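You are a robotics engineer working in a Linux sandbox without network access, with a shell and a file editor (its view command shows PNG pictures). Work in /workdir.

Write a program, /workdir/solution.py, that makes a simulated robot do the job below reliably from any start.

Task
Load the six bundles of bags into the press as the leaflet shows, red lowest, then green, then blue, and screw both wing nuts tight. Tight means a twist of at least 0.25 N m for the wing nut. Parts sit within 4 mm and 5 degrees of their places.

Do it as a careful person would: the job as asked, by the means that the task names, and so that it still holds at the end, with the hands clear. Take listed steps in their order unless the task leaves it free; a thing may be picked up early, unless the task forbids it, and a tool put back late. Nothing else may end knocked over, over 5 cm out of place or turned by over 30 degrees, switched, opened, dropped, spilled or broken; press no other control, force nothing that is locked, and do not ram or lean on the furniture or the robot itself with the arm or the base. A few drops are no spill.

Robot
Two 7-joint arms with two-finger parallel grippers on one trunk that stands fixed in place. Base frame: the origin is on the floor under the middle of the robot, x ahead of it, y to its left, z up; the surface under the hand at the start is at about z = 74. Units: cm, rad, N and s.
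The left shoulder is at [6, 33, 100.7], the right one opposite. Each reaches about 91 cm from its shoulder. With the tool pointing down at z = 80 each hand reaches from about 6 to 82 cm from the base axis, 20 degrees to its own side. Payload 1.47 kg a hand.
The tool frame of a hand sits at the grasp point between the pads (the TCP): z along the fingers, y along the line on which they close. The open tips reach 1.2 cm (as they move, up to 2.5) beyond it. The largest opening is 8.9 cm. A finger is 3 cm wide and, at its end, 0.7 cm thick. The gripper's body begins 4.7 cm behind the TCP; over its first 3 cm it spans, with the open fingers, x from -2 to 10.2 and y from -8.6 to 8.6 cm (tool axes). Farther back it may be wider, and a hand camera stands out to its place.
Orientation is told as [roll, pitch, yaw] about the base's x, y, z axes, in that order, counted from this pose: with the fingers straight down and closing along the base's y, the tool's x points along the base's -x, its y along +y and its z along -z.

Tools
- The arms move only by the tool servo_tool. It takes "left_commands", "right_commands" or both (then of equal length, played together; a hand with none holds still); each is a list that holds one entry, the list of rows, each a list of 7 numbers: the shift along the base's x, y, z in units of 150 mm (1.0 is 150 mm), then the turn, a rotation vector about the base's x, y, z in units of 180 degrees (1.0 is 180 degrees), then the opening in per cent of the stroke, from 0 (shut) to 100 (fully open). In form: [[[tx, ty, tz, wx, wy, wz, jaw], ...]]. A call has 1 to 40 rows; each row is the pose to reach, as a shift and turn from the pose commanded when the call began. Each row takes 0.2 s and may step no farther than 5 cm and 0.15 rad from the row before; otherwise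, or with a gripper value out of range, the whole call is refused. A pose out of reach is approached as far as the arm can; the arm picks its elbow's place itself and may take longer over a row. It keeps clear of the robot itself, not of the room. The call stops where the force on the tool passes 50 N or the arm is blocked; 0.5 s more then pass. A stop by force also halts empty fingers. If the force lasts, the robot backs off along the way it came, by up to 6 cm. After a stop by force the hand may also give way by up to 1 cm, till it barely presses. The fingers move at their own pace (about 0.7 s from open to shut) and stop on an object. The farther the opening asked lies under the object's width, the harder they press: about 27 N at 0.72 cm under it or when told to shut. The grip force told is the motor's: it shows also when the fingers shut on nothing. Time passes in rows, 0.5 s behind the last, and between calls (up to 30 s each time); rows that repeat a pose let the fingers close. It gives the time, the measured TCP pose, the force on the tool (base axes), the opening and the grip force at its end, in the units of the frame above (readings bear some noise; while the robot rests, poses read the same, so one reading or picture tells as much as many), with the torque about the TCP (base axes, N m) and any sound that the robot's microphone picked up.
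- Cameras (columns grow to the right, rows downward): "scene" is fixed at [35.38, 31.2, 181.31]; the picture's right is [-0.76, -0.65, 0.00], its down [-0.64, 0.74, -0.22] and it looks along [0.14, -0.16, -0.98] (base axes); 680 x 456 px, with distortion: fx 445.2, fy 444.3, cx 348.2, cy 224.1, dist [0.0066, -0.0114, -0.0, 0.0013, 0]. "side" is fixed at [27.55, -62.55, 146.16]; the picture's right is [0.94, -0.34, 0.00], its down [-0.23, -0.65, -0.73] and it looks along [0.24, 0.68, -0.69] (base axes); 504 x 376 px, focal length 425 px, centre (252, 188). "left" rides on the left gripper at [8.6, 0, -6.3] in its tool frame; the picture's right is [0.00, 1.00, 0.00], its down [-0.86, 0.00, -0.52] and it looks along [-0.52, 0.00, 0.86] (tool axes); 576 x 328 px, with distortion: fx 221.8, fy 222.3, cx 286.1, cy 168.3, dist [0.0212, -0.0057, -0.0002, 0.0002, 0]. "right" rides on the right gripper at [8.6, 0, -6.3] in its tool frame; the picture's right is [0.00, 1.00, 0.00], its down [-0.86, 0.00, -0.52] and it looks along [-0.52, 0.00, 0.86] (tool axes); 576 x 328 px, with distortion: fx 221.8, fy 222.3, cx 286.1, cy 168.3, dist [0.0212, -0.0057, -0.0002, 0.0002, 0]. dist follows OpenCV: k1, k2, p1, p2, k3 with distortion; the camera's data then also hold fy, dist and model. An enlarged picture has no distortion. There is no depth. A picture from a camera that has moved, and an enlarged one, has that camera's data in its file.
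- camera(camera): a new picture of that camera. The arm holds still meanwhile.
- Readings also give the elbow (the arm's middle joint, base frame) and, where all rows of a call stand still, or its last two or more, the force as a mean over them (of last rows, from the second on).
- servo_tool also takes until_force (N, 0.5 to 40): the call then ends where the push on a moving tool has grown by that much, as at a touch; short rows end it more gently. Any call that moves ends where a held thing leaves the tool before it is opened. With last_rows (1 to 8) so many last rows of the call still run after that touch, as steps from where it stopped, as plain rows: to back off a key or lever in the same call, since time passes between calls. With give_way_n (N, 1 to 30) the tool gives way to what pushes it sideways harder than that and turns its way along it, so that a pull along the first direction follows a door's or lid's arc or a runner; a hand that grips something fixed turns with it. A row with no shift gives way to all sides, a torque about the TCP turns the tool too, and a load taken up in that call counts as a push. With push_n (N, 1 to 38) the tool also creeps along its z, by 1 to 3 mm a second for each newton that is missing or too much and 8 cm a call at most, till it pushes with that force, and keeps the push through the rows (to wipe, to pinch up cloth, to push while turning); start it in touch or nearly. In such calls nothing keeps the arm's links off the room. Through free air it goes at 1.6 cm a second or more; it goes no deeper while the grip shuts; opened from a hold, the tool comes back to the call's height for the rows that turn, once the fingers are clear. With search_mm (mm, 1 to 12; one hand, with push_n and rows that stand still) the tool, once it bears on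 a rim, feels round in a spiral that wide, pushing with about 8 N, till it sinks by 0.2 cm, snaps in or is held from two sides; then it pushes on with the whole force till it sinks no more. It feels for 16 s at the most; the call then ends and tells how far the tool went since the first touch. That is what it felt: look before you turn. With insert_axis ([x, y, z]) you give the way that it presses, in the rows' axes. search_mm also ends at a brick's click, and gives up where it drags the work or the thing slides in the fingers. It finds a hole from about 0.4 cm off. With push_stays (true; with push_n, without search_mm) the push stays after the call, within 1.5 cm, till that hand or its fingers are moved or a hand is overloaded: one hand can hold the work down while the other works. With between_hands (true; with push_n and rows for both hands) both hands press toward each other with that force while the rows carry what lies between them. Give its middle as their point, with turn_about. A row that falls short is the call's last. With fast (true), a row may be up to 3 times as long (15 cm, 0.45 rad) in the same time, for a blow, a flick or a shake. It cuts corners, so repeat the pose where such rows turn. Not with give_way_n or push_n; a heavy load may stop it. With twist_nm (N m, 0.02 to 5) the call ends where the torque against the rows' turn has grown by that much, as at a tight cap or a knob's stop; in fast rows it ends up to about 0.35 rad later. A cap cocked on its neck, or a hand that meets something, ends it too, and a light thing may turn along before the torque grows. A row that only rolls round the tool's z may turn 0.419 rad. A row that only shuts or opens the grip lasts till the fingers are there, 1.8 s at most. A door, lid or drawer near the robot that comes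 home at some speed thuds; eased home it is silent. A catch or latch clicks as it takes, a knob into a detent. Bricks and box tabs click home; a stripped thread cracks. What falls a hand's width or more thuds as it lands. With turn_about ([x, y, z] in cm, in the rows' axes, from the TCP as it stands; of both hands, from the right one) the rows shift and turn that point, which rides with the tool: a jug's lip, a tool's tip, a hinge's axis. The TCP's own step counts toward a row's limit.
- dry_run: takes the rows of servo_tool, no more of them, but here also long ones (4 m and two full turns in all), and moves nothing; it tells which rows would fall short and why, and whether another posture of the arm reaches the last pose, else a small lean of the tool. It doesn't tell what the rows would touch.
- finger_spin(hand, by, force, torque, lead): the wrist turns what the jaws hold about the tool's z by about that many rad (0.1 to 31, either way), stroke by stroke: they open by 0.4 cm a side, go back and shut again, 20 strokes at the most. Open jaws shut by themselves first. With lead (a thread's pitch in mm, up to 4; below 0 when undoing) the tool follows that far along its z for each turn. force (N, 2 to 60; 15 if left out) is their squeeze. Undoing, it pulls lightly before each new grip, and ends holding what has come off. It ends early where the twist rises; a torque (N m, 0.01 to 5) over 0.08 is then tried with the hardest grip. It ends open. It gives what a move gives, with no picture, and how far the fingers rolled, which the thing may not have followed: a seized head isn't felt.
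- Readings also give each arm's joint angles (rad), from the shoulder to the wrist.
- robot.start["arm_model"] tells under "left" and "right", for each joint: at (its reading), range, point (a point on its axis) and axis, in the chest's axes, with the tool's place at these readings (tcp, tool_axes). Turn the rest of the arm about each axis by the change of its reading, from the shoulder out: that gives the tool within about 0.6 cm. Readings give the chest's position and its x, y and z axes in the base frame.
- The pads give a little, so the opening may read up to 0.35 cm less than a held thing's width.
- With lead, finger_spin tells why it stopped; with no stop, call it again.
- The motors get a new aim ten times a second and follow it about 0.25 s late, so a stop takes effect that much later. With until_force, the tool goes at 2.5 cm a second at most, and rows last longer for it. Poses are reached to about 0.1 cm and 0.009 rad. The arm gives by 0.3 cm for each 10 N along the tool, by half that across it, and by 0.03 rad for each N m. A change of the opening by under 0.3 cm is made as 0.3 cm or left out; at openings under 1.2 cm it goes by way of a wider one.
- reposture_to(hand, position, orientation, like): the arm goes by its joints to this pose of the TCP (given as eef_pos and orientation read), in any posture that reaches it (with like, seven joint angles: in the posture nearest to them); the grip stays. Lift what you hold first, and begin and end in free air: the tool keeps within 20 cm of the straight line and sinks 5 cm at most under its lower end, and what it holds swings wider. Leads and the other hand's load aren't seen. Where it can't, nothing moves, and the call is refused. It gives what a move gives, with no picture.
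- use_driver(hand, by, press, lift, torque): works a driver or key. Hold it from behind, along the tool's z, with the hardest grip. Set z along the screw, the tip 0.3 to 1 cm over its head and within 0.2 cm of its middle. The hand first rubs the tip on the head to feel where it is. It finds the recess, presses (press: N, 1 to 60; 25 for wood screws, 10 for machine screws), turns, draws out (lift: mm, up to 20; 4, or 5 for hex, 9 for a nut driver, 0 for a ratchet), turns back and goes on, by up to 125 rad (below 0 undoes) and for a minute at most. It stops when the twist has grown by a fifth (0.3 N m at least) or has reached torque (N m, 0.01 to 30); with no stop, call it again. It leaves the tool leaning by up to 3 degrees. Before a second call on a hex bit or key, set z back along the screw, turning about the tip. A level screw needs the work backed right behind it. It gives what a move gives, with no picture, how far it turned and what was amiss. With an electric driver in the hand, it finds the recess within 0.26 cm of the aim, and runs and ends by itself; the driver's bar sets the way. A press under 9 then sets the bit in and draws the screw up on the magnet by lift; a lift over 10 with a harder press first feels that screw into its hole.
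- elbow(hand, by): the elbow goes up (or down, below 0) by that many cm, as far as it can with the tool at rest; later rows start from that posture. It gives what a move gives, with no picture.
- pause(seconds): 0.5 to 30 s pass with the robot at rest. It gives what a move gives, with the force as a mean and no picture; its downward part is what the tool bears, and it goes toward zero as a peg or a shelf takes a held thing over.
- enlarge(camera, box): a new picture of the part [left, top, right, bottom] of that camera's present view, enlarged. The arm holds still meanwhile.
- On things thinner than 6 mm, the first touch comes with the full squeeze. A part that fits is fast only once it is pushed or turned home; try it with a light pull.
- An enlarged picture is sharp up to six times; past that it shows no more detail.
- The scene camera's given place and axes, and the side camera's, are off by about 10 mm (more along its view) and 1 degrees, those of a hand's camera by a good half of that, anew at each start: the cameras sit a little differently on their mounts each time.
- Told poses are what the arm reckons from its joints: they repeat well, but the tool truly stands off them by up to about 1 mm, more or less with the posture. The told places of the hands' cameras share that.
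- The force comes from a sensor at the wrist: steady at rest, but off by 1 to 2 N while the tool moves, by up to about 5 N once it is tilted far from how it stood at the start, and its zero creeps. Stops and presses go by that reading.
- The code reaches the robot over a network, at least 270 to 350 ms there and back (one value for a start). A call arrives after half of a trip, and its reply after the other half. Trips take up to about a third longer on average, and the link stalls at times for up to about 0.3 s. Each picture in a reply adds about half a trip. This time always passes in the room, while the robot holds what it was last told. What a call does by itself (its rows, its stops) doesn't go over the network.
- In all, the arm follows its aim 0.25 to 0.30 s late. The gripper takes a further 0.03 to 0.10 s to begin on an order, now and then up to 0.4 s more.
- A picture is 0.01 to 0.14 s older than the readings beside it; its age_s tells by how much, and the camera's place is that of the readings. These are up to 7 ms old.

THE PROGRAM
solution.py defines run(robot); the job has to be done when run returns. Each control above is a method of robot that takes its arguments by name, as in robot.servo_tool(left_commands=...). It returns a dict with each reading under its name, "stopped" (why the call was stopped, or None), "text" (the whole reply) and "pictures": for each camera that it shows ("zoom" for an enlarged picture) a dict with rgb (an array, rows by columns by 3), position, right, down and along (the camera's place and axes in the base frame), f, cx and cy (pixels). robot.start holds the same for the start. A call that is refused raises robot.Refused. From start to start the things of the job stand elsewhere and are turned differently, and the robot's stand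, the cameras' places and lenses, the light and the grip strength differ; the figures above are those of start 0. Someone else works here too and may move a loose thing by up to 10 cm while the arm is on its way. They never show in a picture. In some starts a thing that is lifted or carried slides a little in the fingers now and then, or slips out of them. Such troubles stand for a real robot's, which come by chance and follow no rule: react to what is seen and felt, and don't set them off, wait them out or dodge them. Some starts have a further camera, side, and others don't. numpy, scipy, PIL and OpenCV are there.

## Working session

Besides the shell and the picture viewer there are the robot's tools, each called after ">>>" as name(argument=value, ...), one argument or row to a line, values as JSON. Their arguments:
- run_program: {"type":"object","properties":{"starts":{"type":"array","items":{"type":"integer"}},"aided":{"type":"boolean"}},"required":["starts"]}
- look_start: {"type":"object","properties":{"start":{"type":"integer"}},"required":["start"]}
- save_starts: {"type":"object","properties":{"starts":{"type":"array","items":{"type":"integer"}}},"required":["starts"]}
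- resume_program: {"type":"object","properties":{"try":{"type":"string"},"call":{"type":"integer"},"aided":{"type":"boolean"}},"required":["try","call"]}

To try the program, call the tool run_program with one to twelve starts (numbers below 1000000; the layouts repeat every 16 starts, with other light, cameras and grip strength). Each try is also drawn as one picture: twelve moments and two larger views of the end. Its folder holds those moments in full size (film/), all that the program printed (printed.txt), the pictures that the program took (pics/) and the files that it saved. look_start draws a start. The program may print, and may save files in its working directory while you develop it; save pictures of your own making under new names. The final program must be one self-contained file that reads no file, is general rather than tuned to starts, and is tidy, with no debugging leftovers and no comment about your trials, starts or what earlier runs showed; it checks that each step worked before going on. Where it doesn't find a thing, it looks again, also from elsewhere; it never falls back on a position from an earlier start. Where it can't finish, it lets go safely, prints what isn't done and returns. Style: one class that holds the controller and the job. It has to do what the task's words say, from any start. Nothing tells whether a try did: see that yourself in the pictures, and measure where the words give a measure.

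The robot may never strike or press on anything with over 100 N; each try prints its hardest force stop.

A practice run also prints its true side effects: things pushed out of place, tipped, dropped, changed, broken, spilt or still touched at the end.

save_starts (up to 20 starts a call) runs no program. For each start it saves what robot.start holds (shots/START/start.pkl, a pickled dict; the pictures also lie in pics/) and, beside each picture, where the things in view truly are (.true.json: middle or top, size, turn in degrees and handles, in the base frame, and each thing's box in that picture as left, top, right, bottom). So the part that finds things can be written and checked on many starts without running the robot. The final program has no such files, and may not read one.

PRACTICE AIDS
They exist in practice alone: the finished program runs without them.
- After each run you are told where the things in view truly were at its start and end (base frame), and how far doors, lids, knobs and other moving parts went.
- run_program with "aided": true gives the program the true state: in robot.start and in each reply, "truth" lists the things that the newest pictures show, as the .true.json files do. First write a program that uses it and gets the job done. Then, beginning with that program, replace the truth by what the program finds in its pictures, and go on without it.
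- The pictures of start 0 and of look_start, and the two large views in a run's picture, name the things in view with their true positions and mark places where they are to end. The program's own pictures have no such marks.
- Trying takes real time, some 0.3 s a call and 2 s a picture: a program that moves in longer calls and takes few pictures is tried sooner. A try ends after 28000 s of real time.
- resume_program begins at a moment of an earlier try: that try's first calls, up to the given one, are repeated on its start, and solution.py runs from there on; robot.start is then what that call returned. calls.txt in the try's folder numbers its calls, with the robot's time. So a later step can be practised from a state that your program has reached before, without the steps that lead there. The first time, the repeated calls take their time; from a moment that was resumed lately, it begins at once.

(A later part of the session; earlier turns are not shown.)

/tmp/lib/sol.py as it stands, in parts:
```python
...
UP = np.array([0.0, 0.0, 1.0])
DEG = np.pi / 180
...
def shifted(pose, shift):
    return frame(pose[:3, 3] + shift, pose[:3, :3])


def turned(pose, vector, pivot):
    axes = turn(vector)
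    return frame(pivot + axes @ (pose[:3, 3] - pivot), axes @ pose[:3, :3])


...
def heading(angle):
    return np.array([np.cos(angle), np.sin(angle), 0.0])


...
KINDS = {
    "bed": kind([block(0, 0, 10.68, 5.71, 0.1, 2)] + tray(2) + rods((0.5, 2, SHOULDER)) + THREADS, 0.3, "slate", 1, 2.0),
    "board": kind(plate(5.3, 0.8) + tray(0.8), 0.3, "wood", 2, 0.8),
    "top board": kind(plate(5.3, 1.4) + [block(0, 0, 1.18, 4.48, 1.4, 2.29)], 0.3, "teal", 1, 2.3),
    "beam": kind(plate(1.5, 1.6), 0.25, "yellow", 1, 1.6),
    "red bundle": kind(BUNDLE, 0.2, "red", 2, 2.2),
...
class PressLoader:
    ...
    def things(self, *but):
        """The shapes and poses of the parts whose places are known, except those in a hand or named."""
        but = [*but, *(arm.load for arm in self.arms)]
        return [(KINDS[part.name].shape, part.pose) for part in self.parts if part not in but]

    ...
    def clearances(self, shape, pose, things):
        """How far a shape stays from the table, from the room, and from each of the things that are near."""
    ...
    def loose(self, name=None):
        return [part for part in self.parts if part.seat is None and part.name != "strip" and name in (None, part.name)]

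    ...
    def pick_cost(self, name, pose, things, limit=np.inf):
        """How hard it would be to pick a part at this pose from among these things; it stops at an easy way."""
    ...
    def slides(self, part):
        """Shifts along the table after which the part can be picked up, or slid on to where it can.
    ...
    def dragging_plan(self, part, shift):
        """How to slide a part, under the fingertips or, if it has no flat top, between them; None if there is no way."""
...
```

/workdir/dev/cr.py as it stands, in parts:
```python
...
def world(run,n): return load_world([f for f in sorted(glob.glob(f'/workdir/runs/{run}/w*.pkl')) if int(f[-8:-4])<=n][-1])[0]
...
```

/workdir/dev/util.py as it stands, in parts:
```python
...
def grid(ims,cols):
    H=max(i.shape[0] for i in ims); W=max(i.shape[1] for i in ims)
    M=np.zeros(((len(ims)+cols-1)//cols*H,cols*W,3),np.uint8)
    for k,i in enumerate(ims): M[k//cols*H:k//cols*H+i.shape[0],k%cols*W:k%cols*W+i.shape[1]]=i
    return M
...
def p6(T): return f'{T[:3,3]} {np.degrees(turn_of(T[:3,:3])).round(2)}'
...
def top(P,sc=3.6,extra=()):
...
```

```bash
cd /workdir; cat src/h_nuts.py src/i_job.py; cat dev/h.py dev/f1.py dev/f2.py dev/build.sh dev/util.py dev/cr.py dev/c4.py dev/lg dev/ed.py
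```

```text
    # ------------------------------------------------------------ turning the wing nuts

    def way_to_nut(self, nut):
        """The arm that can best turn a nut on its rod, with its way down to it."""
        place, things, options = (self.bed.pose @ nut.seat)[:3, 3] + UP * OVER_NUT, self.things(nut), []

        def work_out(arm, side):
            hands = [frame(place, tool_axes(side - roll))[None] for roll in (0, -2.2, 0, 1.7)]
            way = self.way_finder(arm, hands[0], 5.5, AROUND_WINGS, things)[1](0)
            if way.cost == np.inf:
                return way
            (path,), (cost,) = self.follow(arm, way.path[-1:], hands, (8, 8, 6))
            room = self.arm_clearance(arm, path, things).min()
            cost += max(self.hand_risk(hand, AROUND_WINGS, things) for hand in forward(arm.chain, path[8::2])[0])
            return Record(arm=arm, way=way, cost=way.cost + cost + 0.5 * max(0, 4 - room) if room > 1.2 else np.inf)

        for arm, aside in product(self.arms, (0, 0.4, -0.4)):
            options.append((abs(aside), partial(work_out, arm, bearing(place - arm.chain.points[0]) + aside)))
        plan = self.cheapest(options)
        if not plan:
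            raise Mishap("there is no way to reach a wing nut")
        return plan.arm, plan.way

    def measure_nut(self, arm, nut):
        """See how high a nut is on its rod and which way its wings point."""
        view, best = self.look_at(arm, nut), Record(support=0.0)
        for yaw in np.array([0, 30, -30, 60, -60, 90]) * DEG:
            seen = fit([view], KINDS["nut"].shape, nut.pose @ flat(0, 0, 0, yaw), [0.15, 0.15, 0.2, DEG, DEG, 12 * DEG],
                       blockers=self.things(nut))
            best = max(best, seen, key=lambda each: each.support)
            if best.support > 0.8:
                break
        if best.support < 0.6:
            raise Mishap("a wing nut can't be made out on its rod")
        nut.pose = flat(*best.pose[:3, 3], bearing(best.pose[:3, 0]))

    def rolled(self, arm):
        """How far the hand has rolled clockwise from the middle of its range."""
        return wrap(bearing(arm.way.goal[:3, 0]) - bearing(self.pose(arm)[:3, 0]))

    def roll_to(self, arm, roll, pace, **options):
        angle = roll - self.rolled(arm)
        count = min(38, int(abs(angle) / pace) + 1)
        shares = np.r_[np.arange(1, count + 1) / count, 1]
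        return self.play(arm, [(np.zeros(3), -UP * angle * share, arm.opening) for share in shares], **options)

    def straddle(self, arm, nut):
        """Bring the open fingers to either side of the nut's hub, rolled back for a stroke."""
        wings = wrap(bearing(arm.way.goal[:3, 0]) - bearing(nut.pose[:3, 0]) + 0.6, np.pi) - 0.6
        self.roll_to(arm, wings, 0.35)
        self.measure_nut(arm, nut)
        side = bearing(self.pose(arm)[:3, 0])
        side += wrap(bearing(nut.pose[:3, 0]) - side, np.pi)
        if self.feel(arm, frame(nut.pose[:3, 3] + UP * OVER_NUT, tool_axes(side))) > 0.3:
            raise Mishap("the fingers don't fit around a wing nut")

    def stroke(self, arm, nut):
        """Turn the nut as far as the wrist goes, or till it is tight. Gives the angle, and whether it is tight."""
        grip, begin, unloaded, tight = inverse(self.pose(arm)) @ nut.pose, self.rolled(arm), self.twist(arm), False
        try:
            self.set_opening(arm, 0.9)
            if not 1.5 < self.gap(arm) < 2.3:
                raise Mishap("the fingers don't hold a wing nut by its hub")
            for _ in range(4):
                if tight or self.rolled(arm) > np.pi / 2 - 0.1 or not self.roll_to(arm, np.pi / 2, 0.1, push_n=2.5, twist_nm=0.2):
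                    break
                tight = any(self.nudge(arm) - unloaded > TIGHT for _ in range(10))
            return self.rolled(arm) - begin, tight
        finally:
            nut.pose = self.pose(arm) @ grip
            self.set_opening(arm, AROUND_WINGS)

    def nudge(self, arm):
        """Roll on by a hair. Gives the twist that the hand then bears at rest."""
        self.play(arm, [(np.zeros(3), -UP * 0.013, arm.opening)] * 3)
        say("twist", round(self.twist(arm), 3), "at", round(self.rolled(arm), 3))
        return self.twist(arm)

    def twist(self, arm):
        return self.state[f"{arm.side}_ft_torque"][2]

    def screw(self, nut):
        """Run a nut down to its seat, or a turn farther if it is there. Gives the angle, and whether it is tight."""
        arm, way = self.way_to_nut(nut)
        self.descend(arm, way, AROUND_WINGS)
        self.measure_nut(arm, nut)
        total, tight, top = 0.0, False, nut.pose[2, 3]
        for _ in range(18):
            self.straddle(arm, nut)
            height = nut.pose[2, 3] - TABLE - nut.seat[2, 3]
            say("nut height", round(height, 2), "turned", round(total, 2))
            if total > 5 and height < 0.03:
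                break
            angle, tight = self.stroke(arm, nut)
            total += angle
            if tight:
                break
        self.withdraw(arm)
        if total > 25 and top - nut.pose[2, 3] < 0.2:
            raise Mishap("a wing nut does not run down its rod")
        return total, tight

    # ------------------------------------------------------------ the job

    def held(self):
        return [arm.load for arm in self.arms if arm.load]

    def set_down(self, part):
        plan = self.best_plan([part], self.table_places(part))
        if not plan:
            raise Mishap(f"there is no place to put the {part.name}")
        self.deliver(plan)

    def clear_around_press(self):
        """Set aside a part that the growing stack would put out of reach. Tells whether there was none."""
        for part in self.held():
            self.set_down(part)
        for part in self.loose():
            if np.linalg.norm((part.pose - self.bed.pose)[:2, 3]) < 28 and part.moves < 2:
                others, stack = self.things_when_due(part)
                effort = self.pick_cost(part.name, part.pose, others + stack)
                if effort >= EASY and effort > self.pick_cost(part.name, part.pose, others) + 0.5 and self.make_way(part):
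                    return False
        return True

    def advance(self, layer):
        """Take one step toward filling the layer. Tells whether it is full."""
        held, places = self.held(), self.places_in(layer)
        fallen = [part for part in self.loose()
                  if beside(KINDS["bed"].shape, self.bed.pose, apply(part.pose, KINDS[part.name].shape.points), -0.3).any()]
        if held:
            plan = places and held[0].name == layer.name and held[0].misses < 2 and self.best_plan(held, places)
            self.deliver(plan) if plan else self.set_down(held[0])
        elif fallen and not (places and fallen[0].name == layer.name):
            if not self.make_way(fallen[0]):
                raise Mishap(f"a {fallen[0].name} can't be taken off the press")
        elif places and not self.loose(layer.name):
            raise Mishap(f"a {layer.name} is missing")
        elif places:
            self.bring(fallen[:1] or self.loose(layer.name), places)
        return not self.free_seats(layer)

    def tighten(self):
        """Work on the wing nuts by turns, which keeps the beam level. Tells whether both are tight."""
        nuts = [part for part in self.stack if part.name == "nut"]
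        nut, other = nuts[::-1] if self.visits % 2 == 0 else nuts
        angle, nut.tight = self.screw(nut)
        self.visits += 1
        say("visit", round(angle, 2), nut.tight)
        return nut.tight and other.tight and angle < 0.7

    def persist(self, step, tries):
        """Repeat a step till it tells that its work is done, getting over mishaps on the way."""
        trouble, self.mishaps = None, 0
        for _ in range(tries):
            if self.state["time_s"] > PATIENCE:
                raise Mishap("it takes too long")
            try:
                if trouble and self.clutter is not None:
                    self.recover()
                trouble = None
                if step():
                    return
            except Mishap as mishap:
                print(f"Trouble: {mishap}.")
                say("MISHAP", mishap)
                trouble, self.mishaps = mishap, self.mishaps + 1
                if self.mishaps > 11:
                    break
        raise trouble or Mishap("nothing that was tried has helped")

    def leave(self):
        """Put down what is held, and take the hands away from the work."""
        for arm in self.arms:
            with suppress(Mishap):
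                self.withdraw(arm)
                if self.holds(arm):
                    self.set_down(arm.load)
            with suppress(Mishap):
                if self.holds(arm):
                    above = self.pose(arm)
                    self.move(arm, shifted(above, UP * (TABLE - above[2, 3])), pace=0.8, until_force=2.5)
                    self.set_opening(arm, arm.hold.width + 0.6)
                    self.move(arm, above)
            arm.load = None
            with suppress(Mishap):
                self.park(arm)

    def run(self):
        steps = [("finding the parts", self.survey, 3), ("making room around the press", self.clear_around_press, 16),
                 *((f"loading the {layer.name} layer", partial(self.advance, layer), 36) for layer in LAYERS),
                 ("tightening the wing nuts", self.tighten, 16)]
        for number, (_, step, tries) in enumerate(steps):
            try:
                self.persist(step, tries)
            except Mishap as mishap:
                if step != self.clear_around_press:
                    print(f"Giving up, as {mishap}. Not done: {', '.join(name for name, *_ in steps[number:])}.")
                    break
        else:
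            print("The press is loaded and both wing nuts are tight.")
        self.leave()


def run(robot):
    PressLoader(robot).run()


# ---- dev harness: logs calls and fits, dumps the world after each step
import pickle, time, traceback, os, sys, json
np.set_printoptions(precision=2, suppress=True, linewidth=170)
TN={'press bed':'bed','press board':'board','top board':'top board','press beam':'beam','red banded bundle':'red bundle','green banded bundle':'green bundle','blue banded bundle':'blue bundle','rubber buffer':'buffer','washer':'washer','wing nut':'nut'}
class Counting:
    limit = 1100
    def __init__(s, robot, start, n): s.r, s.start, s.n, s.truth, s.Refused, s.quiet = robot, start, n, None, robot.Refused, True
    def __getattr__(s, k):
        f = getattr(s.r, k)
        def g(**kw):
            try: r = f(**kw)
            except s.Refused as e:
                say('REFUSED', k, e, {a: np.round(b, 2).tolist() if not isinstance(b, str) else b for a, b in kw.items() if 'commands' not in a}); raise
            s.n += 1
            if s.n > s.limit: raise RuntimeError('call limit')
            if 'truth' in r and r['truth']: s.truth = r['truth']
            opts = {a: b for a, b in kw.items() if 'commands' not in a and a not in ('position', 'orientation', 'like')}
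            side = kw.get('hand') or ('left' if 'left_commands' in kw else 'right')
            line = f"{s.n} {k} {opts}"
            if side + '_eef_pos' in r:
                line += f" t={r['time_s']} {side[0]} p={np.array(r[side+'_eef_pos'])} F={np.array(r[side+'_ft_force'])} T={np.array(r[side+'_ft_torque'])} gap={r[side+'_finger_gap']} g={r[side+'_grip_force']}"
            if r.get('stopped'): line += f" STOP {r['stopped']}"
            extra = [l for l in r.get('text', '').split('\n') if l and not l.startswith(('left_', 'right_', 'time_s', 'chest'))]
            open('log.txt', 'a').write(line + '\n' + ''.join('      | ' + l[:300] + '\n' for l in extra if k not in ('camera', 'enlarge')))
            return r
        return g
def say(*a):
    line = ' '.join(str(x) for x in a); open('log.txt', 'a').write('## ' + line + '\n')
def ft(P, arm): return np.array(P.state[arm.side + '_ft_force']), np.array(P.state[arm.side + '_ft_torque'])
def p6(T): return f'{T[:3,3]} {np.degrees(turn_of(T[:3,:3])).round(1)}'
import types
def convert(x, to, memo):
    if id(x) in memo: return memo[id(x)]
    if isinstance(x, (Record, types.SimpleNamespace)):
        y = memo[id(x)] = to(); vars(y).update({k: convert(v, to, memo) for k, v in vars(x).items()}); return y
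    if type(x) in (list, tuple): return type(x)(convert(v, to, memo) for v in x)
    if type(x) is dict: return {k: convert(v, to, memo) for k, v in x.items()}
    return x
def save(obj, path): pickle.dump(convert(obj, types.SimpleNamespace, {}), open(path, 'wb'))
def load(path): return convert(pickle.load(open(path, 'rb')), Record, {})
def dump(P, tag=''):
    d = {k: v for k, v in P.__dict__.items() if k != 'robot' and not callable(v)}
    if d['clutter'] is not None: d['clutter'] = d['clutter'].astype(np.float16)
    d['state'] = {k: v for k, v in d['state'].items() if k != 'pictures'}
    save(dict(world=d, start={k: v if k != 'pictures' else {n: {a: b[:] if a == 'x' else b if a != 'rgb' else np.zeros(b.shape[:2] + (0,)) for a, b in pic.items()} for n, pic in v.items()} for k, v in P.robot.start.items()}), f'w{P.robot.n:04d}.pkl')
    say('dump', P.robot.n, tag)
def restore(robot, path, n):
    D = load(path)
    P = PressLoader.__new__(PressLoader); P.__dict__.update(D['world'])
    for a in P.arms:
        vars(a).setdefault('bed', P.bed.pose)
    vars(P).setdefault('mirages', []); P.random, P.mishaps = np.random.default_rng(0), 0; P.clutter = P.clutter.astype(float)
    P.robot = Counting(robot, D['start'], n)
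    P.state = P.robot.pause(seconds=0.5)
    return P
def instrument(P, keep=True):
    global fit
    plain = fit
    def logged(views, shape, pose, spread, axes=np.eye(3), blockers=(), searches=(1, 0.3)):
        r = plain(views, shape, pose, spread, axes, blockers, searches)
        name = next((k for k, v in KINDS.items() if v.shape is shape), 'rods')
        mid = apply(r.pose, shape.middle); t = ''
        tr = [x for x in (P.robot.truth or []) if TN.get(x.get('name')) == name and 'centre' in x]
        if tr:
            x = min(tr, key=lambda x: np.linalg.norm(np.array(x['centre']) - mid))
            t = f" vs truth {mid - np.array(x['centre'])} yaw {np.degrees(bearing(r.pose[:3,0])):.1f}/{x.get('yaw')}"
        say(f'fit {name} sup {r.support:.2f} n {r.points} moved {mid - apply(pose, shape.middle)} {np.degrees(turn_of(r.pose[:3,:3] @ pose[:3,:3].T)).round(1)}{t}')
        if keep:
            os.makedirs('fits', exist_ok=True); v = views[0]
            k = len(os.listdir('fits'))
            save(dict(view=Record(rgb=v.rgb, focal=v.focal, centre=v.centre, pose=v.pose, blockers=v.blockers), name=name, pose=pose, spread=spread, axes=axes, blockers=list(blockers), result=r), f'fits/{P.robot.n:04d}_{k}.pkl')
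        return r
    fit = logged
def fill(P, layers):
    for layer in layers:
        fails = 0
        for _ in range(16):
            if not P.free_seats(layer): break
            try:
                P.advance(layer); dump(P, layer.name); P.mishaps = 0
            except Mishap as e:
                say('MISHAP', e); print(P.robot.n, 'MISHAP', e); fails += 1; P.mishaps += 1
                if fails > 5: raise
                P.recover(); dump(P, 'recovered')

def run(robot):
    P = PressLoader(Counting(robot, robot.start, 0)); P.robot.limit = 1150
    for name in ('survey', 'clear_around_press', 'advance', 'tighten', 'recover'):
        def wrapped(*a, plain=getattr(P, name), name=name):
            r = plain(*a); dump(P, name + ' ' + ' '.join(x.name for x in a))
            if name == 'survey': instrument(P)
            return r
        setattr(P, name, wrapped)
    try: P.run()
    except Exception:
        say(traceback.format_exc()); print(traceback.format_exc()[-400:])
    print('calls', P.robot.n, 'time', P.state['time_s'])

def run(robot):
    P = PressLoader(Counting(robot, robot.start, 0)); P.robot.limit = 1000
    rng = np.random.default_rng(int(abs(robot.start['left_eef_pos'][1]) * 100))
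    for name in ('survey', 'clear_around_press', 'advance', 'recover'):
        def wrapped(*a, plain=getattr(P, name), name=name):
            r = plain(*a); dump(P, name + ' ' + ' '.join(x.name for x in a))
            if name == 'survey': instrument(P)
            return r
        setattr(P, name, wrapped)
    P.tighten = lambda: True
    plain_withdraw = P.withdraw
    def withdraw(arm):
        if arm.load and arm.way and P.holds(arm) and sys._getframe(1).f_code.co_name == 'pick' and rng.random() < 0.25:
            mode = rng.random(); z = np.zeros(3)
            if mode < 0.6:
                P.lift(arm, arm.way.goal[2, 3] + arm.way.rise - P.pose(arm)[2, 3], pace=1.5)
                shift = (arm.way.high - P.pose(arm))[:3, 3] * rng.random()
            else:
                plain_withdraw(arm)
                d = (P.bed.pose - P.pose(arm))[:3, 3] * (1, 1, 0); shift = d * min(1, 30 / np.linalg.norm(d)) * rng.uniform(0.2, 0.9)
            n = int(np.linalg.norm(shift) / 3) + 1
            say('TESTDROP', arm.load.name, round(mode, 2)); print('testdrop', arm.load.name, P.robot.n)
            P.play(arm, [(shift * k / n, z, arm.opening if k < n - 1 else arm.hold.width + 0.7) for k in range(1, n + 1)] + [(shift, z, arm.hold.width + 0.7)])
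            raise Mishap('test drop')
        plain_withdraw(arm)
    P.withdraw = withdraw
    try: P.run()
    except Exception:
        say(traceback.format_exc()); print(traceback.format_exc()[-400:])
    print('calls', P.robot.n, 'time', P.state['time_s'])
#!/bin/bash
# build.sh [extra dev files...]: concatenates src/*.py (+ extras) into solution.py and /tmp/lib/sol.py
cd /workdir; mkdir -p /tmp/lib; cat src/*.py > /tmp/lib/sol.py; cat src/*.py "$@" > solution.py; python -m py_compile solution.py && rm -rf __pycache__ && wc -l solution.py
import sys,pickle,glob,json,time
sys.path.insert(0,'/tmp/lib')
from sol import *
np.set_printoptions(precision=3,suppress=True,linewidth=170)
def mkv(pic,D=np.eye(4)):
    img=pic['rgb']; fy=pic.get('fy',pic['f'])
    if pic.get('dist') is not None:
        K=np.array([[pic['f'],0,pic['cx']-.5],[0,fy,pic['cy']-.5],[0,0,1]])
        mx,my=cv2.initUndistortRectifyMap(K,np.array(pic['dist'],float),None,K,img.shape[1::-1],cv2.CV_32FC1)
        img=cv2.remap(img,mx,my,cv2.INTER_CUBIC,borderMode=cv2.BORDER_REPLICATE)
    told=frame(pic['position'],Rotation.from_matrix(np.c_[pic['right'],pic['down'],pic['along']]).as_matrix())
    return Record(rgb=img,focal=np.array([pic['f'],fy]),centre=np.array([pic['cx'],pic['cy']])-.5,told=told,pose=told@D,blockers=[])
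def draw(v,items,sc=1,blockers=()):
    im=cv2.resize(v.rgb[:,:,::-1],None,fx=sc,fy=sc,interpolation=cv2.INTER_CUBIC).copy()
    for m,T in items:
        for u in (outline_in_view(v,m,T,np.eye(3),blockers).pixels+.5)*sc:
            im[max(0,int(u[1]-.5)):int(u[1]+1.5),max(0,int(u[0]-.5)):int(u[0]+1.5)]=(255,0,255)
    return im
def grid(ims,cols):
    H=max(i.shape[0] for i in ims); W=max(i.shape[1] for i in ims)
    M=np.zeros(((len(ims)+cols-1)//cols*H,cols*W,3),np.uint8)
    for k,i in enumerate(ims): M[k//cols*H:k//cols*H+i.shape[0],k%cols*W:k%cols*W+i.shape[1]]=i
    return M
def ps(T): return f'{T[:3,3]} {np.degrees(Rotation.from_matrix(T[:3,:3]).as_euler("xyz")).round(2)}'
def p6(T): return f'{T[:3,3]} {np.degrees(turn_of(T[:3,:3])).round(2)}'
NAMES={'press bed':'bed','press board':'board','top board':'top board','press beam':'beam','red banded bundle':'red bundle','green banded bundle':'green bundle','blue banded bundle':'blue bundle','rubber buffer':'buffer','washer':'washer','wing nut':'nut'}
import types
def convert(x, to, memo):
    if id(x) in memo: return memo[id(x)]
    if isinstance(x, (Record, types.SimpleNamespace)):
        y = memo[id(x)] = to(); vars(y).update({k: convert(v, to, memo) for k, v in vars(x).items()}); return y
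    if type(x) in (list, tuple): return type(x)(convert(v, to, memo) for v in x)
    if type(x) is dict: return {k: convert(v, to, memo) for k, v in x.items()}
    return x
def save(obj, path): pickle.dump(convert(obj, types.SimpleNamespace, {}), open(path, 'wb'))
def load(path): return convert(pickle.load(open(path, 'rb')), Record, {})
def load_world(path):
    D=load(path)
    P=PressLoader.__new__(PressLoader); P.__dict__.update(D['world']); P.robot=Record(start=D.get('start')); vars(P).setdefault('mirages',[]); P.random,P.mishaps=np.random.default_rng(0),0; P.clutter=P.clutter.astype(float); [vars(p).setdefault(k,0) for p in P.parts for k in ('moves','misses')]; [vars(a).setdefault('bed',P.bed.pose) for a in P.arms]
    return P,D
def top(P,sc=3.6,extra=()):
    H=(P.clutter<0).sum(2)
    im=cv2.applyColorMap(np.clip(H*5,0,255).astype(np.uint8),cv2.COLORMAP_JET); im[H==0]=255
    im=cv2.resize(im[::-1,::-1],None,fx=sc,fy=sc,interpolation=cv2.INTER_NEAREST).copy()
    px=lambda p: np.c_[(ROOM_HIGH[1]-.5-p[:,1])*sc,(ROOM_HIGH[0]-.5-p[:,0])*sc].astype(np.int32)
    col=dict(slate=(120,100,80),wood=(100,170,220),teal=(150,150,0),yellow=(0,210,230),red=(0,0,255),green=(0,170,0),blue=(255,0,0),black=(0,0,0),white=(160,160,160),brass=(0,110,170))
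    for p in P.parts:
        for h in KINDS[p.name].shape.hulls: cv2.fillConvexPoly(im,cv2.convexHull(px(apply(p.pose,h))),col[KINDS[p.name].colour])
    for sh,T in extra:
        for h in sh.hulls: cv2.polylines(im,[cv2.convexHull(px(apply(T,h)))],True,(255,0,255))
    for e in P.edges:
        n=e[:3]; t=np.cross(UP,n); a=px(np.array([n*e[3]-200*t,n*e[3]+200*t])); cv2.line(im,tuple(map(int,a[0])),tuple(map(int,a[1])),(0,0,0))
    return im[:,int(20*sc):]
def remask(P,views):
    out=[]
    for k,v in enumerate(views):
        arm=P.arms[getattr(v,'arm',int(k>=len(views)//2))]
        w=make_view(dict(rgb=v.rgb,f=v.focal[0],fy=v.focal[1],cx=v.centre[0]+.5,cy=v.centre[1]+.5),v.pose,arm.gain,v.blockers); out.append(w)
    return out
from util import *
import sol; sol.say=print
def world(run,n): return load_world([f for f in sorted(glob.glob(f'/workdir/runs/{run}/w*.pkl')) if int(f[-8:-4])<=n][-1])[0]
def view(run,n,P):
    side=[int('right' in l.split()[3]) for l in open(f'/workdir/runs/{run}/log.txt') if l.startswith(f'{n} ')][0]
    v=load(sorted(glob.glob(f'/workdir/runs/{run}/fits/{n:04d}_*.pkl'))[0])['view']
    return make_view(dict(rgb=v.rgb,f=v.focal[0],fy=v.focal[1],cx=v.centre[0]+.5,cy=v.centre[1]+.5),v.pose,P.arms[side].gain,v.blockers)
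if __name__=='__main__':
  ims=[]
  for run,name,calls in (('022_start37','nut',(570,580,603)),('022_start36','board',(242,245,277))):
    for n in calls:
        P=world(run,n); v=view(run,n,P); part=P.loose(name)[0]; t=time.time()
        r=P.resting(name,part.pose,[v],P.things(part)); print(run,n,round(r.support,2),apply(r.pose,KINDS[name].shape.middle),r.pose[2,:3],round(time.time()-t,1))
        ims.append(draw(v,[(KINDS[name].shape,r.pose)],1)[:,80:500])
    part.pose=r.pose; L=[l for l in LAYERS if l.name==name][-1]; t=time.time()
    pl=P.best_plan([part],P.places_in(L)); print('plan',pl and (pl.cost,pl.pick.goal[:3,2],pl.put.goal[:3,2]),time.time()-t)
  cv2.imwrite('/tmp/a.png',grid(ims,3))
from util import *
def pic(f):
    p=json.load(open(f[:-3]+'json')); p['rgb']=cv2.imread(f)[:,:,::-1].copy(); return p
col=dict(table=(40,60,100),slate=(120,100,80),wood=(100,170,220),teal=(150,150,0),brass=(0,110,170),yellow=(0,210,230),red=(0,0,255),green=(0,170,0),blue=(255,0,0),black=(0,0,0),white=(255,255,255))
def paint(v):
    im=np.full(v.rgb.shape,(255,0,255),np.uint8)
    for k in ('brass',*[k for k in col if k!='brass']): im[v.masks[k]]=col[k]
    return im
if __name__=='__main__':
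  g=colour_gain(pic(f'/workdir/runs/023_start57/pics/000_right.png')['rgb']); ims=[]
  for n in ('027','035','037'):
    p=pic(f'/workdir/runs/023_start57/pics/{n}_right.png'); v=make_view(p,camera_pose(p),g); print(g,colour_gain(p['rgb']))
    ims+=[np.clip(v.rgb*g,0,255).astype(np.uint8)[:,:,::-1],paint(v)]
  cv2.imwrite('/tmp/a.png',grid(ims,2))
#!/bin/bash
# lg run [from] [to]: compact log
f=/workdir/runs/$1/log.txt; grep -v "joints allow\||  *stopped in row" $f | awk -v a=${2:-0} -v b=${3:-99999} '{ if ($1+0>0) n=$1+0; if (n>=a && n<=b) print }' | sed -e "s/servo_tool //; s/STOP stopped in row \([0-9]*\) ([a-z]* hand): the force on the tool changed by as much.*/TOUCH r\1/; s/  */ /g; s/{} //; s/'//g" | cut -c1-${W:-190}
def sub(p,*pairs):
    s=open(p).read()
    for a,b in pairs:
        assert s.count(a)==1,(p,a,s.count(a))
        s=s.replace(a,b)
    open(p,'w').write(s)
def cut(p,a,b,new):
    s=open(p).read(); i=s.index(a); j=s.index(b,i) if b else len(s); open(p,'w').write(s[:i]+new+s[j:])
```

```bash
cd /workdir; dev/build.sh; cat runs/026_start63/printed.txt; grep "^## \(dump\|MISHAP\|TESTDROP\)" runs/026_start63/log.txt | cut -c1-100 | tail -42; ls runs/026_start63/w*.pkl | tail -3
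```

```text
1867 solution.py
Trouble: stopped in row 6 (left hand): the held thing left the tool; the commanded pose is now the measured one.
testdrop red bundle 86
Trouble: test drop.
testdrop red bundle 103
Trouble: test drop.
Trouble: it found no way there; nothing moved.
Trouble: the red bundle is not as it was.
testdrop green bundle 232
Trouble: test drop.
testdrop green bundle 275
Trouble: test drop.
Trouble: stopped in row 7 (left hand): the held thing left the tool; the commanded pose is now the measured one.
testdrop board 331
Trouble: test drop.
testdrop blue bundle 372
Trouble: test drop.
testdrop blue bundle 432
Trouble: test drop.
Trouble: there is no way to fetch a blue bundle.
Trouble: there is no way to fetch a blue bundle.
Trouble: there is no way to fetch a blue bundle.
Trouble: there is no way to fetch a blue bundle.
Trouble: there is no way to fetch a blue bundle.
Trouble: there is no way to fetch a blue bundle.
Trouble: there is no way to fetch a blue bundle.
Trouble: there is no way to fetch a blue bundle.
Trouble: there is no way to fetch a blue bundle.
Trouble: there is no way to fetch a blue bundle.
Giving up, as there is no way to fetch a blue bundle. Not done: loading the blue bundle layer, loading the top board layer, loading the beam layer, loading the buffer layer, loading the washer layer, loading the nut layer, tightening the wing nuts.
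calls 516 time 1190.6
## dump 200 advance red bundle
## dump 222 advance board
## TESTDROP green bundle 0.11
## MISHAP test drop
## dump 241 recover 
## dump 263 advance green bundle
## TESTDROP green bundle 0.25
## MISHAP test drop
## dump 282 recover 
## dump 304 advance green bundle
## MISHAP stopped in row 7 (left hand): the held thing left the tool; the commanded pose is now the 
## dump 320 recover 
## TESTDROP board 0.76
## MISHAP test drop
## dump 337 recover 
## dump 359 advance board
## TESTDROP blue bundle 0.73
## MISHAP test drop
## dump 421 recover 
## TESTDROP blue bundle 0.09
## MISHAP test drop
## dump 481 recover 
## dump 506 advance blue bundle
## MISHAP there is no way to fetch a blue bundle
## dump 507 recover 
## MISHAP there is no way to fetch a blue bundle
## dump 508 recover 
## MISHAP there is no way to fetch a blue bundle
## dump 509 recover 
## MISHAP there is no way to fetch a blue bundle
## dump 510 recover 
## MISHAP there is no way to fetch a blue bundle
## dump 511 recover 
## MISHAP there is no way to fetch a blue bundle
## dump 512 recover 
## MISHAP there is no way to fetch a blue bundle
## dump 513 recover 
## MISHAP there is no way to fetch a blue bundle
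## dump 514 recover 
## MISHAP there is no way to fetch a blue bundle
## dump 515 recover 
## MISHAP there is no way to fetch a blue bundle
runs/026_start63/w0513.pkl
runs/026_start63/w0514.pkl
runs/026_start63/w0515.pkl
```

```bash
cd /workdir/dev; cat > q1.py <<'E'
from cr import *
P=world('026_start63',510)
for p in P.parts: print(p.name,p6(p.pose),p.seat is not None,getattr(p,'moves',None))
part=P.loose('blue bundle')[0]
t=time.time()
print('pick',P.pick_cost(part.name,part.pose,P.things(part)),time.time()-t)
for s,b in islice(P.slides(part),4):
    d=P.dragging_plan(part,s) if s.any() else None
    print(s,[x.name for x in b],d and d.cost,time.time()-t)
P0=world('026_start63',60)
for p in P0.parts: print(p.name,p6(p.pose))
cv2.imwrite('/tmp/a.png',grid([top(P0),top(P)],2))
E
python q1.py; ls ../runs/026_start63/ | grep -v pkl
```

```text
bed [64.338  4.456 74.   ] [ 0.   0.  94.4] True 0
board [64.332  4.477 78.246] [ 0.26 -0.06 94.26] True 0
top board [41.785  7.293 73.993] [  0.1   -0.   165.61] False 0
beam [82.928 37.709 73.991] [  0.01  -0.04 156.95] False 0
blue bundle [ 82.635 -28.193  73.982] [  0.03   0.03 167.8 ] False 4
strip [ 74.397 -21.836  74.033] [-0.05  0.03 91.33] False 0
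buffer [54. 14. 74.] [  0.    0.  -85.6] False 1
buffer [74.82  26.781 73.999] [-0. -0. -0.] False 0
washer [ 74.328 -17.754  75.799] [-0. -0. -0.] False 0
washer [ 74.111 -11.85   75.797] [-0. -0. -0.] False 0
nut [ 50.563 -29.875  74.95 ] [ 88.03 -19.31   8.81] False 0
nut [ 64.119 -36.04   74.945] [ 76.97 -71.89 -92.16] False 0
red bundle [64.103  8.162 75.919] [ 0.34  0.02 94.27] True 0
red bundle [64.627  0.788 75.896] [ 0.13  0.36 94.73] True 1
green bundle [64.052  8.089 78.866] [-0.36 -0.42 94.23] True 0
green bundle [64.647  0.846 78.879] [ 0.05  0.11 94.32] True 0
board [64.38   4.44  81.245] [  0.13   0.12 -85.58] True 0
blue bundle [64.532  0.899 81.925] [ 0.16 -0.27 94.32] True 0
pick inf 0.028803110122680664
bed [64.338  4.456 74.   ] [ 0.   0.  94.4]
board [37.84  26.985 74.028] [ -0.04   0.04 143.49]
board [ 44.297 -13.058  74.011] [ 0.02 -0.1  29.22]
top board [41.785  7.293 73.993] [  0.1   -0.   165.61]
beam [82.928 37.709 73.991] [  0.01  -0.04 156.95]
red bundle [ 77.68  -44.294  73.97 ] [ 0.08  0.02 53.77]
red bundle [65.174 36.444 73.965] [-0.    0.06 92.67]
green bundle [61.74  28.745 73.962] [ 0.01 -0.02 82.39]
green bundle [ 62.779 -12.511  73.984] [ -0.01   0.02 101.28]
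blue bundle [ 82.635 -28.193  73.982] [  0.03   0.03 167.8 ]
strip [ 74.397 -21.836  74.033] [-0.05  0.03 91.33]
buffer [74.243 -4.028 73.996] [-0. -0.  0.]
buffer [74.82  26.781 73.999] [-0. -0. -0.]
washer [ 74.328 -17.754  75.799] [-0. -0. -0.]
washer [ 74.111 -11.85   75.797] [-0. -0. -0.]
nut [ 50.563 -29.875  74.95 ] [ 88.03 -19.31   8.81]
nut [ 64.119 -36.04   74.945] [ 76.97 -71.89 -92.16]
blue bundle [63.119 21.22  73.978] [ 0.01  0.01 93.68]
calls.txt
film
film.png
fits
log.txt
pics
printed.txt
solution.py
```

View /tmp/a.png

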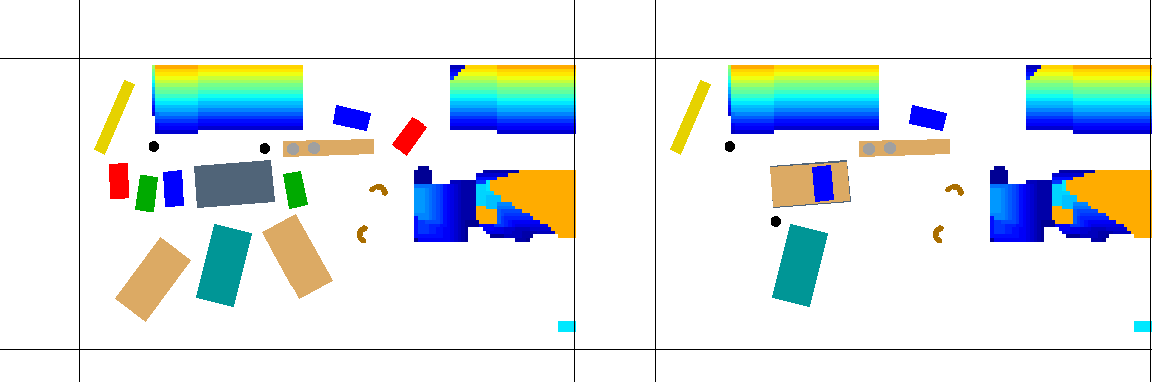

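```bash
cd /workdir/dev; cat > q2.py <<'E'
from cr import *
P=world('026_start63',510)
part=P.loose('blue bundle')[0]
shape, others = KINDS[part.name].shape, [o for o in P.loose() if o is not part]
fixed=P.things(part,*others)
print(P.clearances(shape,part.pose,fixed))
for a in range(-180,180,20):
    print(a,[round(P.clearances(shape,shifted(part.pose,heading(a*DEG)*l),fixed)[1:].min(),1) for l in (1,2.5,4,6,8,10,12,14,16,20)])
for d in ((0,0),(-1,0),(-2,0),(-3,0),(-3,-8),(-3,-12),(-10,-12),(-16,-12)):
    e=shifted(part.pose,(*d,0)); print(d,[P.pick_cost(part.name,turned(e,UP*k*DEG,e[:3,3]),P.things(part)) for k in (0,-12,12,-30,30,-60,60,90)])
E
python q2.py; ls -d ../runs/*start15 ../runs/*start47 ../runs/*start31; grep -n "blue" ../runs/020_start47/log.txt | head -20
```

```text
[-0.021  8.525  2.201]
-180 [np.float64(1.4), np.float64(0.1), np.float64(-0.5), np.float64(-1.0), np.float64(-1.0), np.float64(-1.0), np.float64(-0.5), np.float64(0.4), np.float64(2.1), np.float64(12.1)]
-160 [np.float64(1.4), np.float64(0.2), np.float64(-0.5), np.float64(-0.9), np.float64(-1.0), np.float64(-1.0), np.float64(-0.5), np.float64(-0.2), np.float64(1.3), np.float64(5.3)]
-140 [np.float64(1.5), np.float64(0.6), np.float64(-0.3), np.float64(-0.5), np.float64(-0.7), np.float64(-1.0), np.float64(-0.9), np.float64(-0.5), np.float64(-0.2), np.float64(-0.5)]
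-120 [np.float64(1.8), np.float64(1.3), np.float64(0.7), np.float64(0.2), np.float64(-0.3), np.float64(-0.5), np.float64(-0.5), np.float64(0.7), np.float64(1.9), np.float64(-0.1)]
-100 [np.float64(2.1), np.float64(2.1), np.float64(1.9), np.float64(1.9), np.float64(2.0), np.float64(2.1), np.float64(2.1), np.float64(7.3), np.float64(6.4), np.float64(2.4)]
-80 [np.float64(2.5), np.float64(9.0), np.float64(9.0), np.float64(9.0), np.float64(9.0), np.float64(11.4), np.float64(10.3), np.float64(8.4), np.float64(6.4), np.float64(2.4)]
-60 [np.float64(9.0), np.float64(9.0), np.float64(11.2), np.float64(10.2), np.float64(9.2), np.float64(8.2), np.float64(7.2), np.float64(6.2), np.float64(5.2), np.float64(3.2)]
-40 [np.float64(9.0), np.float64(10.1), np.float64(10.1), np.float64(8.6), np.float64(7.1), np.float64(5.5), np.float64(4.0), np.float64(2.5), np.float64(0.9), np.float64(-2.1)]
-20 [np.float64(8.9), np.float64(9.4), np.float64(9.4), np.float64(7.5), np.float64(5.7), np.float64(3.8), np.float64(1.9), np.float64(0.0), np.float64(-1.8), np.float64(-5.6)]
0 [np.float64(8.5), np.float64(8.5), np.float64(8.5), np.float64(7.2), np.float64(5.2), np.float64(3.2), np.float64(1.2), np.float64(-0.8), np.float64(-2.8), np.float64(-6.8)]
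20 [np.float64(8.2), np.float64(7.7), np.float64(7.2), np.float64(6.5), np.float64(5.7), np.float64(3.8), np.float64(1.9), np.float64(0.0), np.float64(-1.8), np.float64(-5.6)]
40 [np.float64(7.9), np.float64(6.9), np.float64(6.0), np.float64(4.7), np.float64(3.4), np.float64(2.1), np.float64(0.8), np.float64(-0.5), np.float64(-0.5), np.float64(-2.1)]
60 [np.float64(7.7), np.float64(6.4), np.float64(5.1), np.float64(3.3), np.float64(1.6), np.float64(-0.1), np.float64(-0.5), np.float64(-0.5), np.float64(-0.5), np.float64(-0.5)]
80 [np.float64(2.4), np.float64(6.1), np.float64(4.6), np.float64(2.6), np.float64(0.6), np.float64(-0.5), np.float64(-0.5), np.float64(-0.5), np.float64(-0.5), np.float64(-0.5)]
100 [np.float64(2.1), np.float64(1.9), np.float64(1.7), np.float64(1.4), np.float64(0.7), np.float64(-0.5), np.float64(-0.5), np.float64(-0.5), np.float64(-0.5), np.float64(-0.5)]
120 [np.float64(1.8), np.float64(1.2), np.float64(0.6), np.float64(-0.2), np.float64(-0.5), np.float64(-0.5), np.float64(-0.6), np.float64(-1.0), np.float64(-1.0), np.float64(-1.0)]
140 [np.float64(1.6), np.float64(0.6), np.float64(-0.3), np.float64(-0.5), np.float64(-1.0), np.float64(-1.0), np.float64(-1.0), np.float64(-0.8), np.float64(-0.4), np.float64(1.2)]
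160 [np.float64(1.4), np.float64(0.3), np.float64(-0.5), np.float64(-0.5), np.float64(-1.0), np.float64(-1.0), np.float64(-0.5), np.float64(-0.4), np.float64(1.2), np.float64(12.6)]
(0, 0) [inf, np.float64(2.677342121145873), inf, np.float64(0.49803941760197684), inf, np.float64(0.16327145507613006), np.float64(0.5049450329585532), np.float64(0.1639639297012338)]
(-1, 0) [inf, np.float64(2.653431418681336), inf, np.float64(0.7857242622849081), inf, np.float64(0.1635435871720384), np.float64(1.338963209607713), np.float64(0.16434251880247996)]
(-2, 0) [inf, np.float64(2.368994516109615), inf, np.float64(0.43336660709605657), inf, np.float64(0.8276366118474345), np.float64(1.663624970997169), np.float64(0.15624368718475679)]
(-3, 0) [np.float64(3.388553842860067), np.float64(0.8873748714692048), inf, np.float64(0.3474286390856841), np.float64(3.538099549556808), np.float64(0.14480737939902308), np.float64(0.07922528435907336), np.float64(1.400881200725037)]
(-3, -8) [inf, np.float64(0.6790052656434938), inf, np.float64(0.8800845522666738), np.float64(1.8231249315005031), np.float64(0.11137736949214351), np.float64(0.07363039820829242), np.float64(0.11901244405082231)]
(-3, -12) [inf, np.float64(2.7338536266081346), inf, np.float64(1.0340333043116432), np.float64(0.4582022912467978), np.float64(0.46376079305060286), np.float64(0.07028320160331286), np.float64(0.0011220976027469694)]
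(-10, -12) [np.float64(3.3433636046641464), np.float64(3.2152003588887603), np.float64(0.2226110079488307), np.float64(1.1748677289786404), np.float64(0.08438048405334439), np.float64(0.01121314832820443), np.float64(0.0202659211769825), np.float64(0.0008662207410587193)]
(-16, -12) [np.float64(2.627327870690113), np.float64(1.362600197887408), np.float64(1.145842445607889), np.float64(3.503588522635658), np.float64(1.6593990122908384), np.float64(2.2990258020297265), np.float64(2.483480470158837), np.float64(0.5859469275098051)]
../runs/012_start15
../runs/020_start47
../runs/022_start47
42:## fit blue bundle sup 1.00 n 266 moved [-0.    0.09 -0.03] [ 0. -0.  0.] vs truth [ 0.04  0.07 -0.05] yaw 94.0/-86.0
48:## fit blue bundle sup 1.00 n 266 moved [-0.03  0.01 -0.02] [ 0. -0. -0.] vs truth [ 0.01  0.07 -0.07] yaw 94.0/-86.0
69:## fit blue bundle sup 1.00 n 266 moved [-0.03 -0.11 -0.  ] [ 0.   0.  -0.9] vs truth [ 0.04  0.06 -0.  ] yaw 114.1/-66.0
476:## fit blue bundle sup 1.00 n 347 moved [-0.02 -0.1  -0.02] [-0. -0. -0.] vs truth [ 0.02 -0.04 -0.02] yaw 114.1/-66.0
482:## fit blue bundle sup 0.99 n 347 moved [-0.1   0.01 -0.  ] [-0.1  0.1  0.1] vs truth [-0.08 -0.03 -0.02] yaw 114.1/-66.0
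493:## fit blue bundle sup 0.95 n 342 moved [ 0.03  0.03 -0.03] [-0.1  0.3 -0.5] vs truth [ 0.17 -0.05 -0.01] yaw -86.5/94.0
498:## fit blue bundle sup 0.98 n 344 moved [-0.01  0.    0.  ] [ 0. -0.  0.] vs truth [ 0.13 -0.02 -0.06] yaw -85.9/94.0
514:## fit blue bundle sup 0.99 n 307 moved [-0.06 -0.08 -0.09] [-0.4 -0.1  0.1] vs truth [ 0.08  0.04 -0.06] yaw -85.9/94.0
515:## seat blue bundle 0.99 307 [-0.06 -0.08 -0.09] 0.4
518:## dump 255 advance blue bundle
526:## fit blue bundle sup 1.00 n 336 moved [-0.02 -0.05 -0.13] [ 0. -0. -0.] vs truth [ 0.11  0.05 -0.13] yaw 167.5/-12.0
542:## fit blue bundle sup 1.00 n 266 moved [-0.08 -0.07 -0.01] [-0.  -0.   0.9] vs truth [-0.    0.06 -0.01] yaw 165.9/-14.0
543:## dump 268 advance blue bundle
550:## fit blue bundle sup 0.96 n 383 moved [ 0.12 -0.04 -0.12] [ 0.1 -0.1  0.1] vs truth [ 0.12  0.02 -0.13] yaw 165.9/-14.0
566:## fit blue bundle sup 1.00 n 266 moved [ 0.05 -0.01 -0.01] [-0.   0.  -0.1] vs truth [ 0.02  0.12 -0.01] yaw 164.9/-15.0
567:## dump 280 advance blue bundle
574:## fit blue bundle sup 1.00 n 347 moved [0.1  0.1  0.02] [ 0.2 -0.   0. ] vs truth [0.12 0.22 0.01] yaw 164.9/-15.0
580:## fit blue bundle sup 0.89 n 347 moved [-0.04  0.   -0.02] [-0.1  0.  -0.1] vs truth [ 0.08  0.22 -0.  ] yaw 164.8/-15.0
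603:## fit blue bundle sup 0.94 n 347 moved [-0.03 -0.01 -0.  ] [-0.2  0.2 -0.1] vs truth [ 0.14  0.02 -0.01] yaw 93.6/-85.0
608:## fit blue bundle sup 0.95 n 347 moved [ 0.01  0.   -0.  ] [-0.1  0.   0.1] vs truth [ 0.21 -0.06 -0.13] yaw 94.1/-85.0ls: cannot access '../runs/*start31': No such file or directory
```

```bash
cd /workdir/dev; for s in 57 58 60 61 48 68; do echo "== $s"; d=../runs/026_start$s; n=$(grep -n TESTDROP $d/log.txt | tail -1 | cut -d: -f1); tail -n +$n $d/log.txt | grep -E "^[0-9]+ (camera|enlarge)|^## (MISHAP|dump)" | awk '{ if ($1=="##") printf "[%s %s %s %s %s] ", $2,$3,$4,$5,$6; else printf "%s ", $1 }' | cut -c1-700; echo; ls $d/pics | tail -3; done; cat c5.py
```

```text
== 57
[MISHAP test drop  ] 156 161 165 167 169 171 174 178 180 182 184 186 188 190 192 194 196 [dump 196 recover  ] [MISHAP a red bundle is] 200 204 206 208 210 213 217 221 224 227 229 231 233 235 237 239 [dump 239 recover  ] [MISHAP a red bundle is] 242 246 250 252 254 256 258 260 262 264 266 269 271 273 275 277 279 [dump 279 recover  ] [MISHAP a red bundle is] 282 286 289 291 293 296 300 304 307 310 312 314 316 318 320 322 [dump 322 recover  ] [MISHAP a red bundle is] 325 329 333 335 337 339 341 343 345 347 349 352 354 356 358 360 362 [dump 362 recover  ] [MISHAP a red bundle is] 365 371 373 [dump 373 recover  ] 377 [MISHAP the red bundle is] 382 385 388 390 392 395 397 399 403 405 407 409 411 4

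521_left.png
523_left.json
523_left.png
== 58
[MISHAP test drop  ] 201 205 208 210 212 214 216 218 221 223 225 229 [dump 229 recover  ] 235 [MISHAP the red bundle is] 240 245 249 251 253 255 257 260 263 266 269 272 274 277 280 283 285 [dump 285 recover  ] [MISHAP a red bundle is] 288 293 298 300 [dump 300 recover  ] 304 [MISHAP the red bundle is] 309 313 316 318 320 323 326 328 331 334 338 342 344 347 349 351 355 [dump 355 recover  ] [MISHAP a red bundle is] 358 [dump 358 recover  ] 362 [MISHAP the red bundle is] 367 371 374 376 378 381 384 386 389 392 395 398 400 403 405 407 410 [dump 410 recover  ] [MISHAP a red bundle is] 413 [dump 413 recover  ] 417 [MISHAP the red bundle is] 

461_left.png
465_left.json
465_left.png
== 60
[MISHAP test drop  ] 363 367 [dump 367 recover  ] [MISHAP there is no way] [dump 368 recover  ] [MISHAP there is no way] [dump 369 recover  ] [MISHAP there is no way] [dump 370 recover  ] [MISHAP there is no way] [dump 371 recover  ] [MISHAP there is no way] [dump 372 recover  ] [MISHAP there is no way] [dump 373 recover  ] [MISHAP there is no way] [dump 374 recover  ] [MISHAP there is no way] [dump 375 recover  ] [MISHAP there is no way] [dump 376 recover  ] [MISHAP there is no way] [dump 377 recover  ] [MISHAP there is no way] 

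408_left.png
412_right.json
412_right.png
== 61
[MISHAP test drop  ] 494 498 501 503 505 507 511 513 516 518 520 522 524 526 528 530 532 [dump 532 recover  ] [MISHAP a beam is missing] 535 538 542 544 546 548 550 552 554 556 558 561 563 565 567 569 571 [dump 571 recover  ] [MISHAP a beam is missing] 574 579 584 586 588 590 593 595 599 603 606 608 610 612 614 617 619 [dump 619 recover  ] [MISHAP a beam is missing] 622 627 629 631 633 635 637 639 642 644 647 650 652 654 656 658 [dump 658 recover  ] [MISHAP a beam is missing] 661 666 671 673 675 677 679 681 684 687 689 691 693 695 697 699 701 [dump 701 recover  ] [MISHAP a beam is missing] 704 708 710 712 714 716 718 720 722 724 727 729 731 733 735 738 [dump 738 recover  ] [MISHAP a beam is 

930_right.png
932_right.json
932_right.png
== 48
[MISHAP test drop  ] 488 [dump 488 recover  ] 493 496 498 503 505 511 [dump 512 advance buffer ] 518 [MISHAP the buffer is not] [dump 520 recover  ] [MISHAP there is no way] [dump 521 recover  ] [MISHAP there is no way] [dump 522 recover  ] [MISHAP there is no way] [dump 523 recover  ] [MISHAP there is no way] [dump 524 recover  ] [MISHAP there is no way] [dump 525 recover  ] [MISHAP there is no way] [dump 526 recover  ] [MISHAP there is no way] [dump 527 recover  ] [MISHAP there is no way] [dump 528 recover  ] [MISHAP there is no way] [dump 529 recover  ] [MISHAP there is no way] 

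563_zoom.png
570_zoom.json
570_zoom.png
== 68
[MISHAP test drop  ] 792 [dump 792 recover  ] [MISHAP there is no way] [dump 793 recover  ] [MISHAP there is no way] [dump 794 recover  ] [MISHAP there is no way] [dump 795 recover  ] [MISHAP there is no way] [dump 796 recover  ] [MISHAP there is no way] [dump 797 recover  ] [MISHAP there is no way] [dump 798 recover  ] [MISHAP there is no way] [dump 799 recover  ] [MISHAP there is no way] [dump 800 recover  ] [MISHAP there is no way] 

842_zoom.png
853_right.json
853_right.png
from cr import *
from c4 import pic
import os
ims=[]
for s,n in ((48,520),(57,170),(58,230),(60,368),(61,520),(63,470),(68,795)):
    run=f'026_start{s}'; P=world(run,9999)
    print(s,[(p.name,apply(p.pose,KINDS[p.name].shape.middle).round(1).tolist(),p.pose[2,:3].round(2).tolist()) for p in P.loose() if p.name.endswith({48:'buffer',57:'red bundle',58:'red bundle',60:'buffer',61:'beam',63:'blue bundle',68:'nut'}[s])])
    im=cv2.imread(f'/workdir/runs/{run}/film/'+sorted(os.listdir(f'/workdir/runs/{run}/film'))[11]); ims.append(im)
print(sorted(os.listdir(f'/workdir/runs/{run}/film')),im.shape)
```

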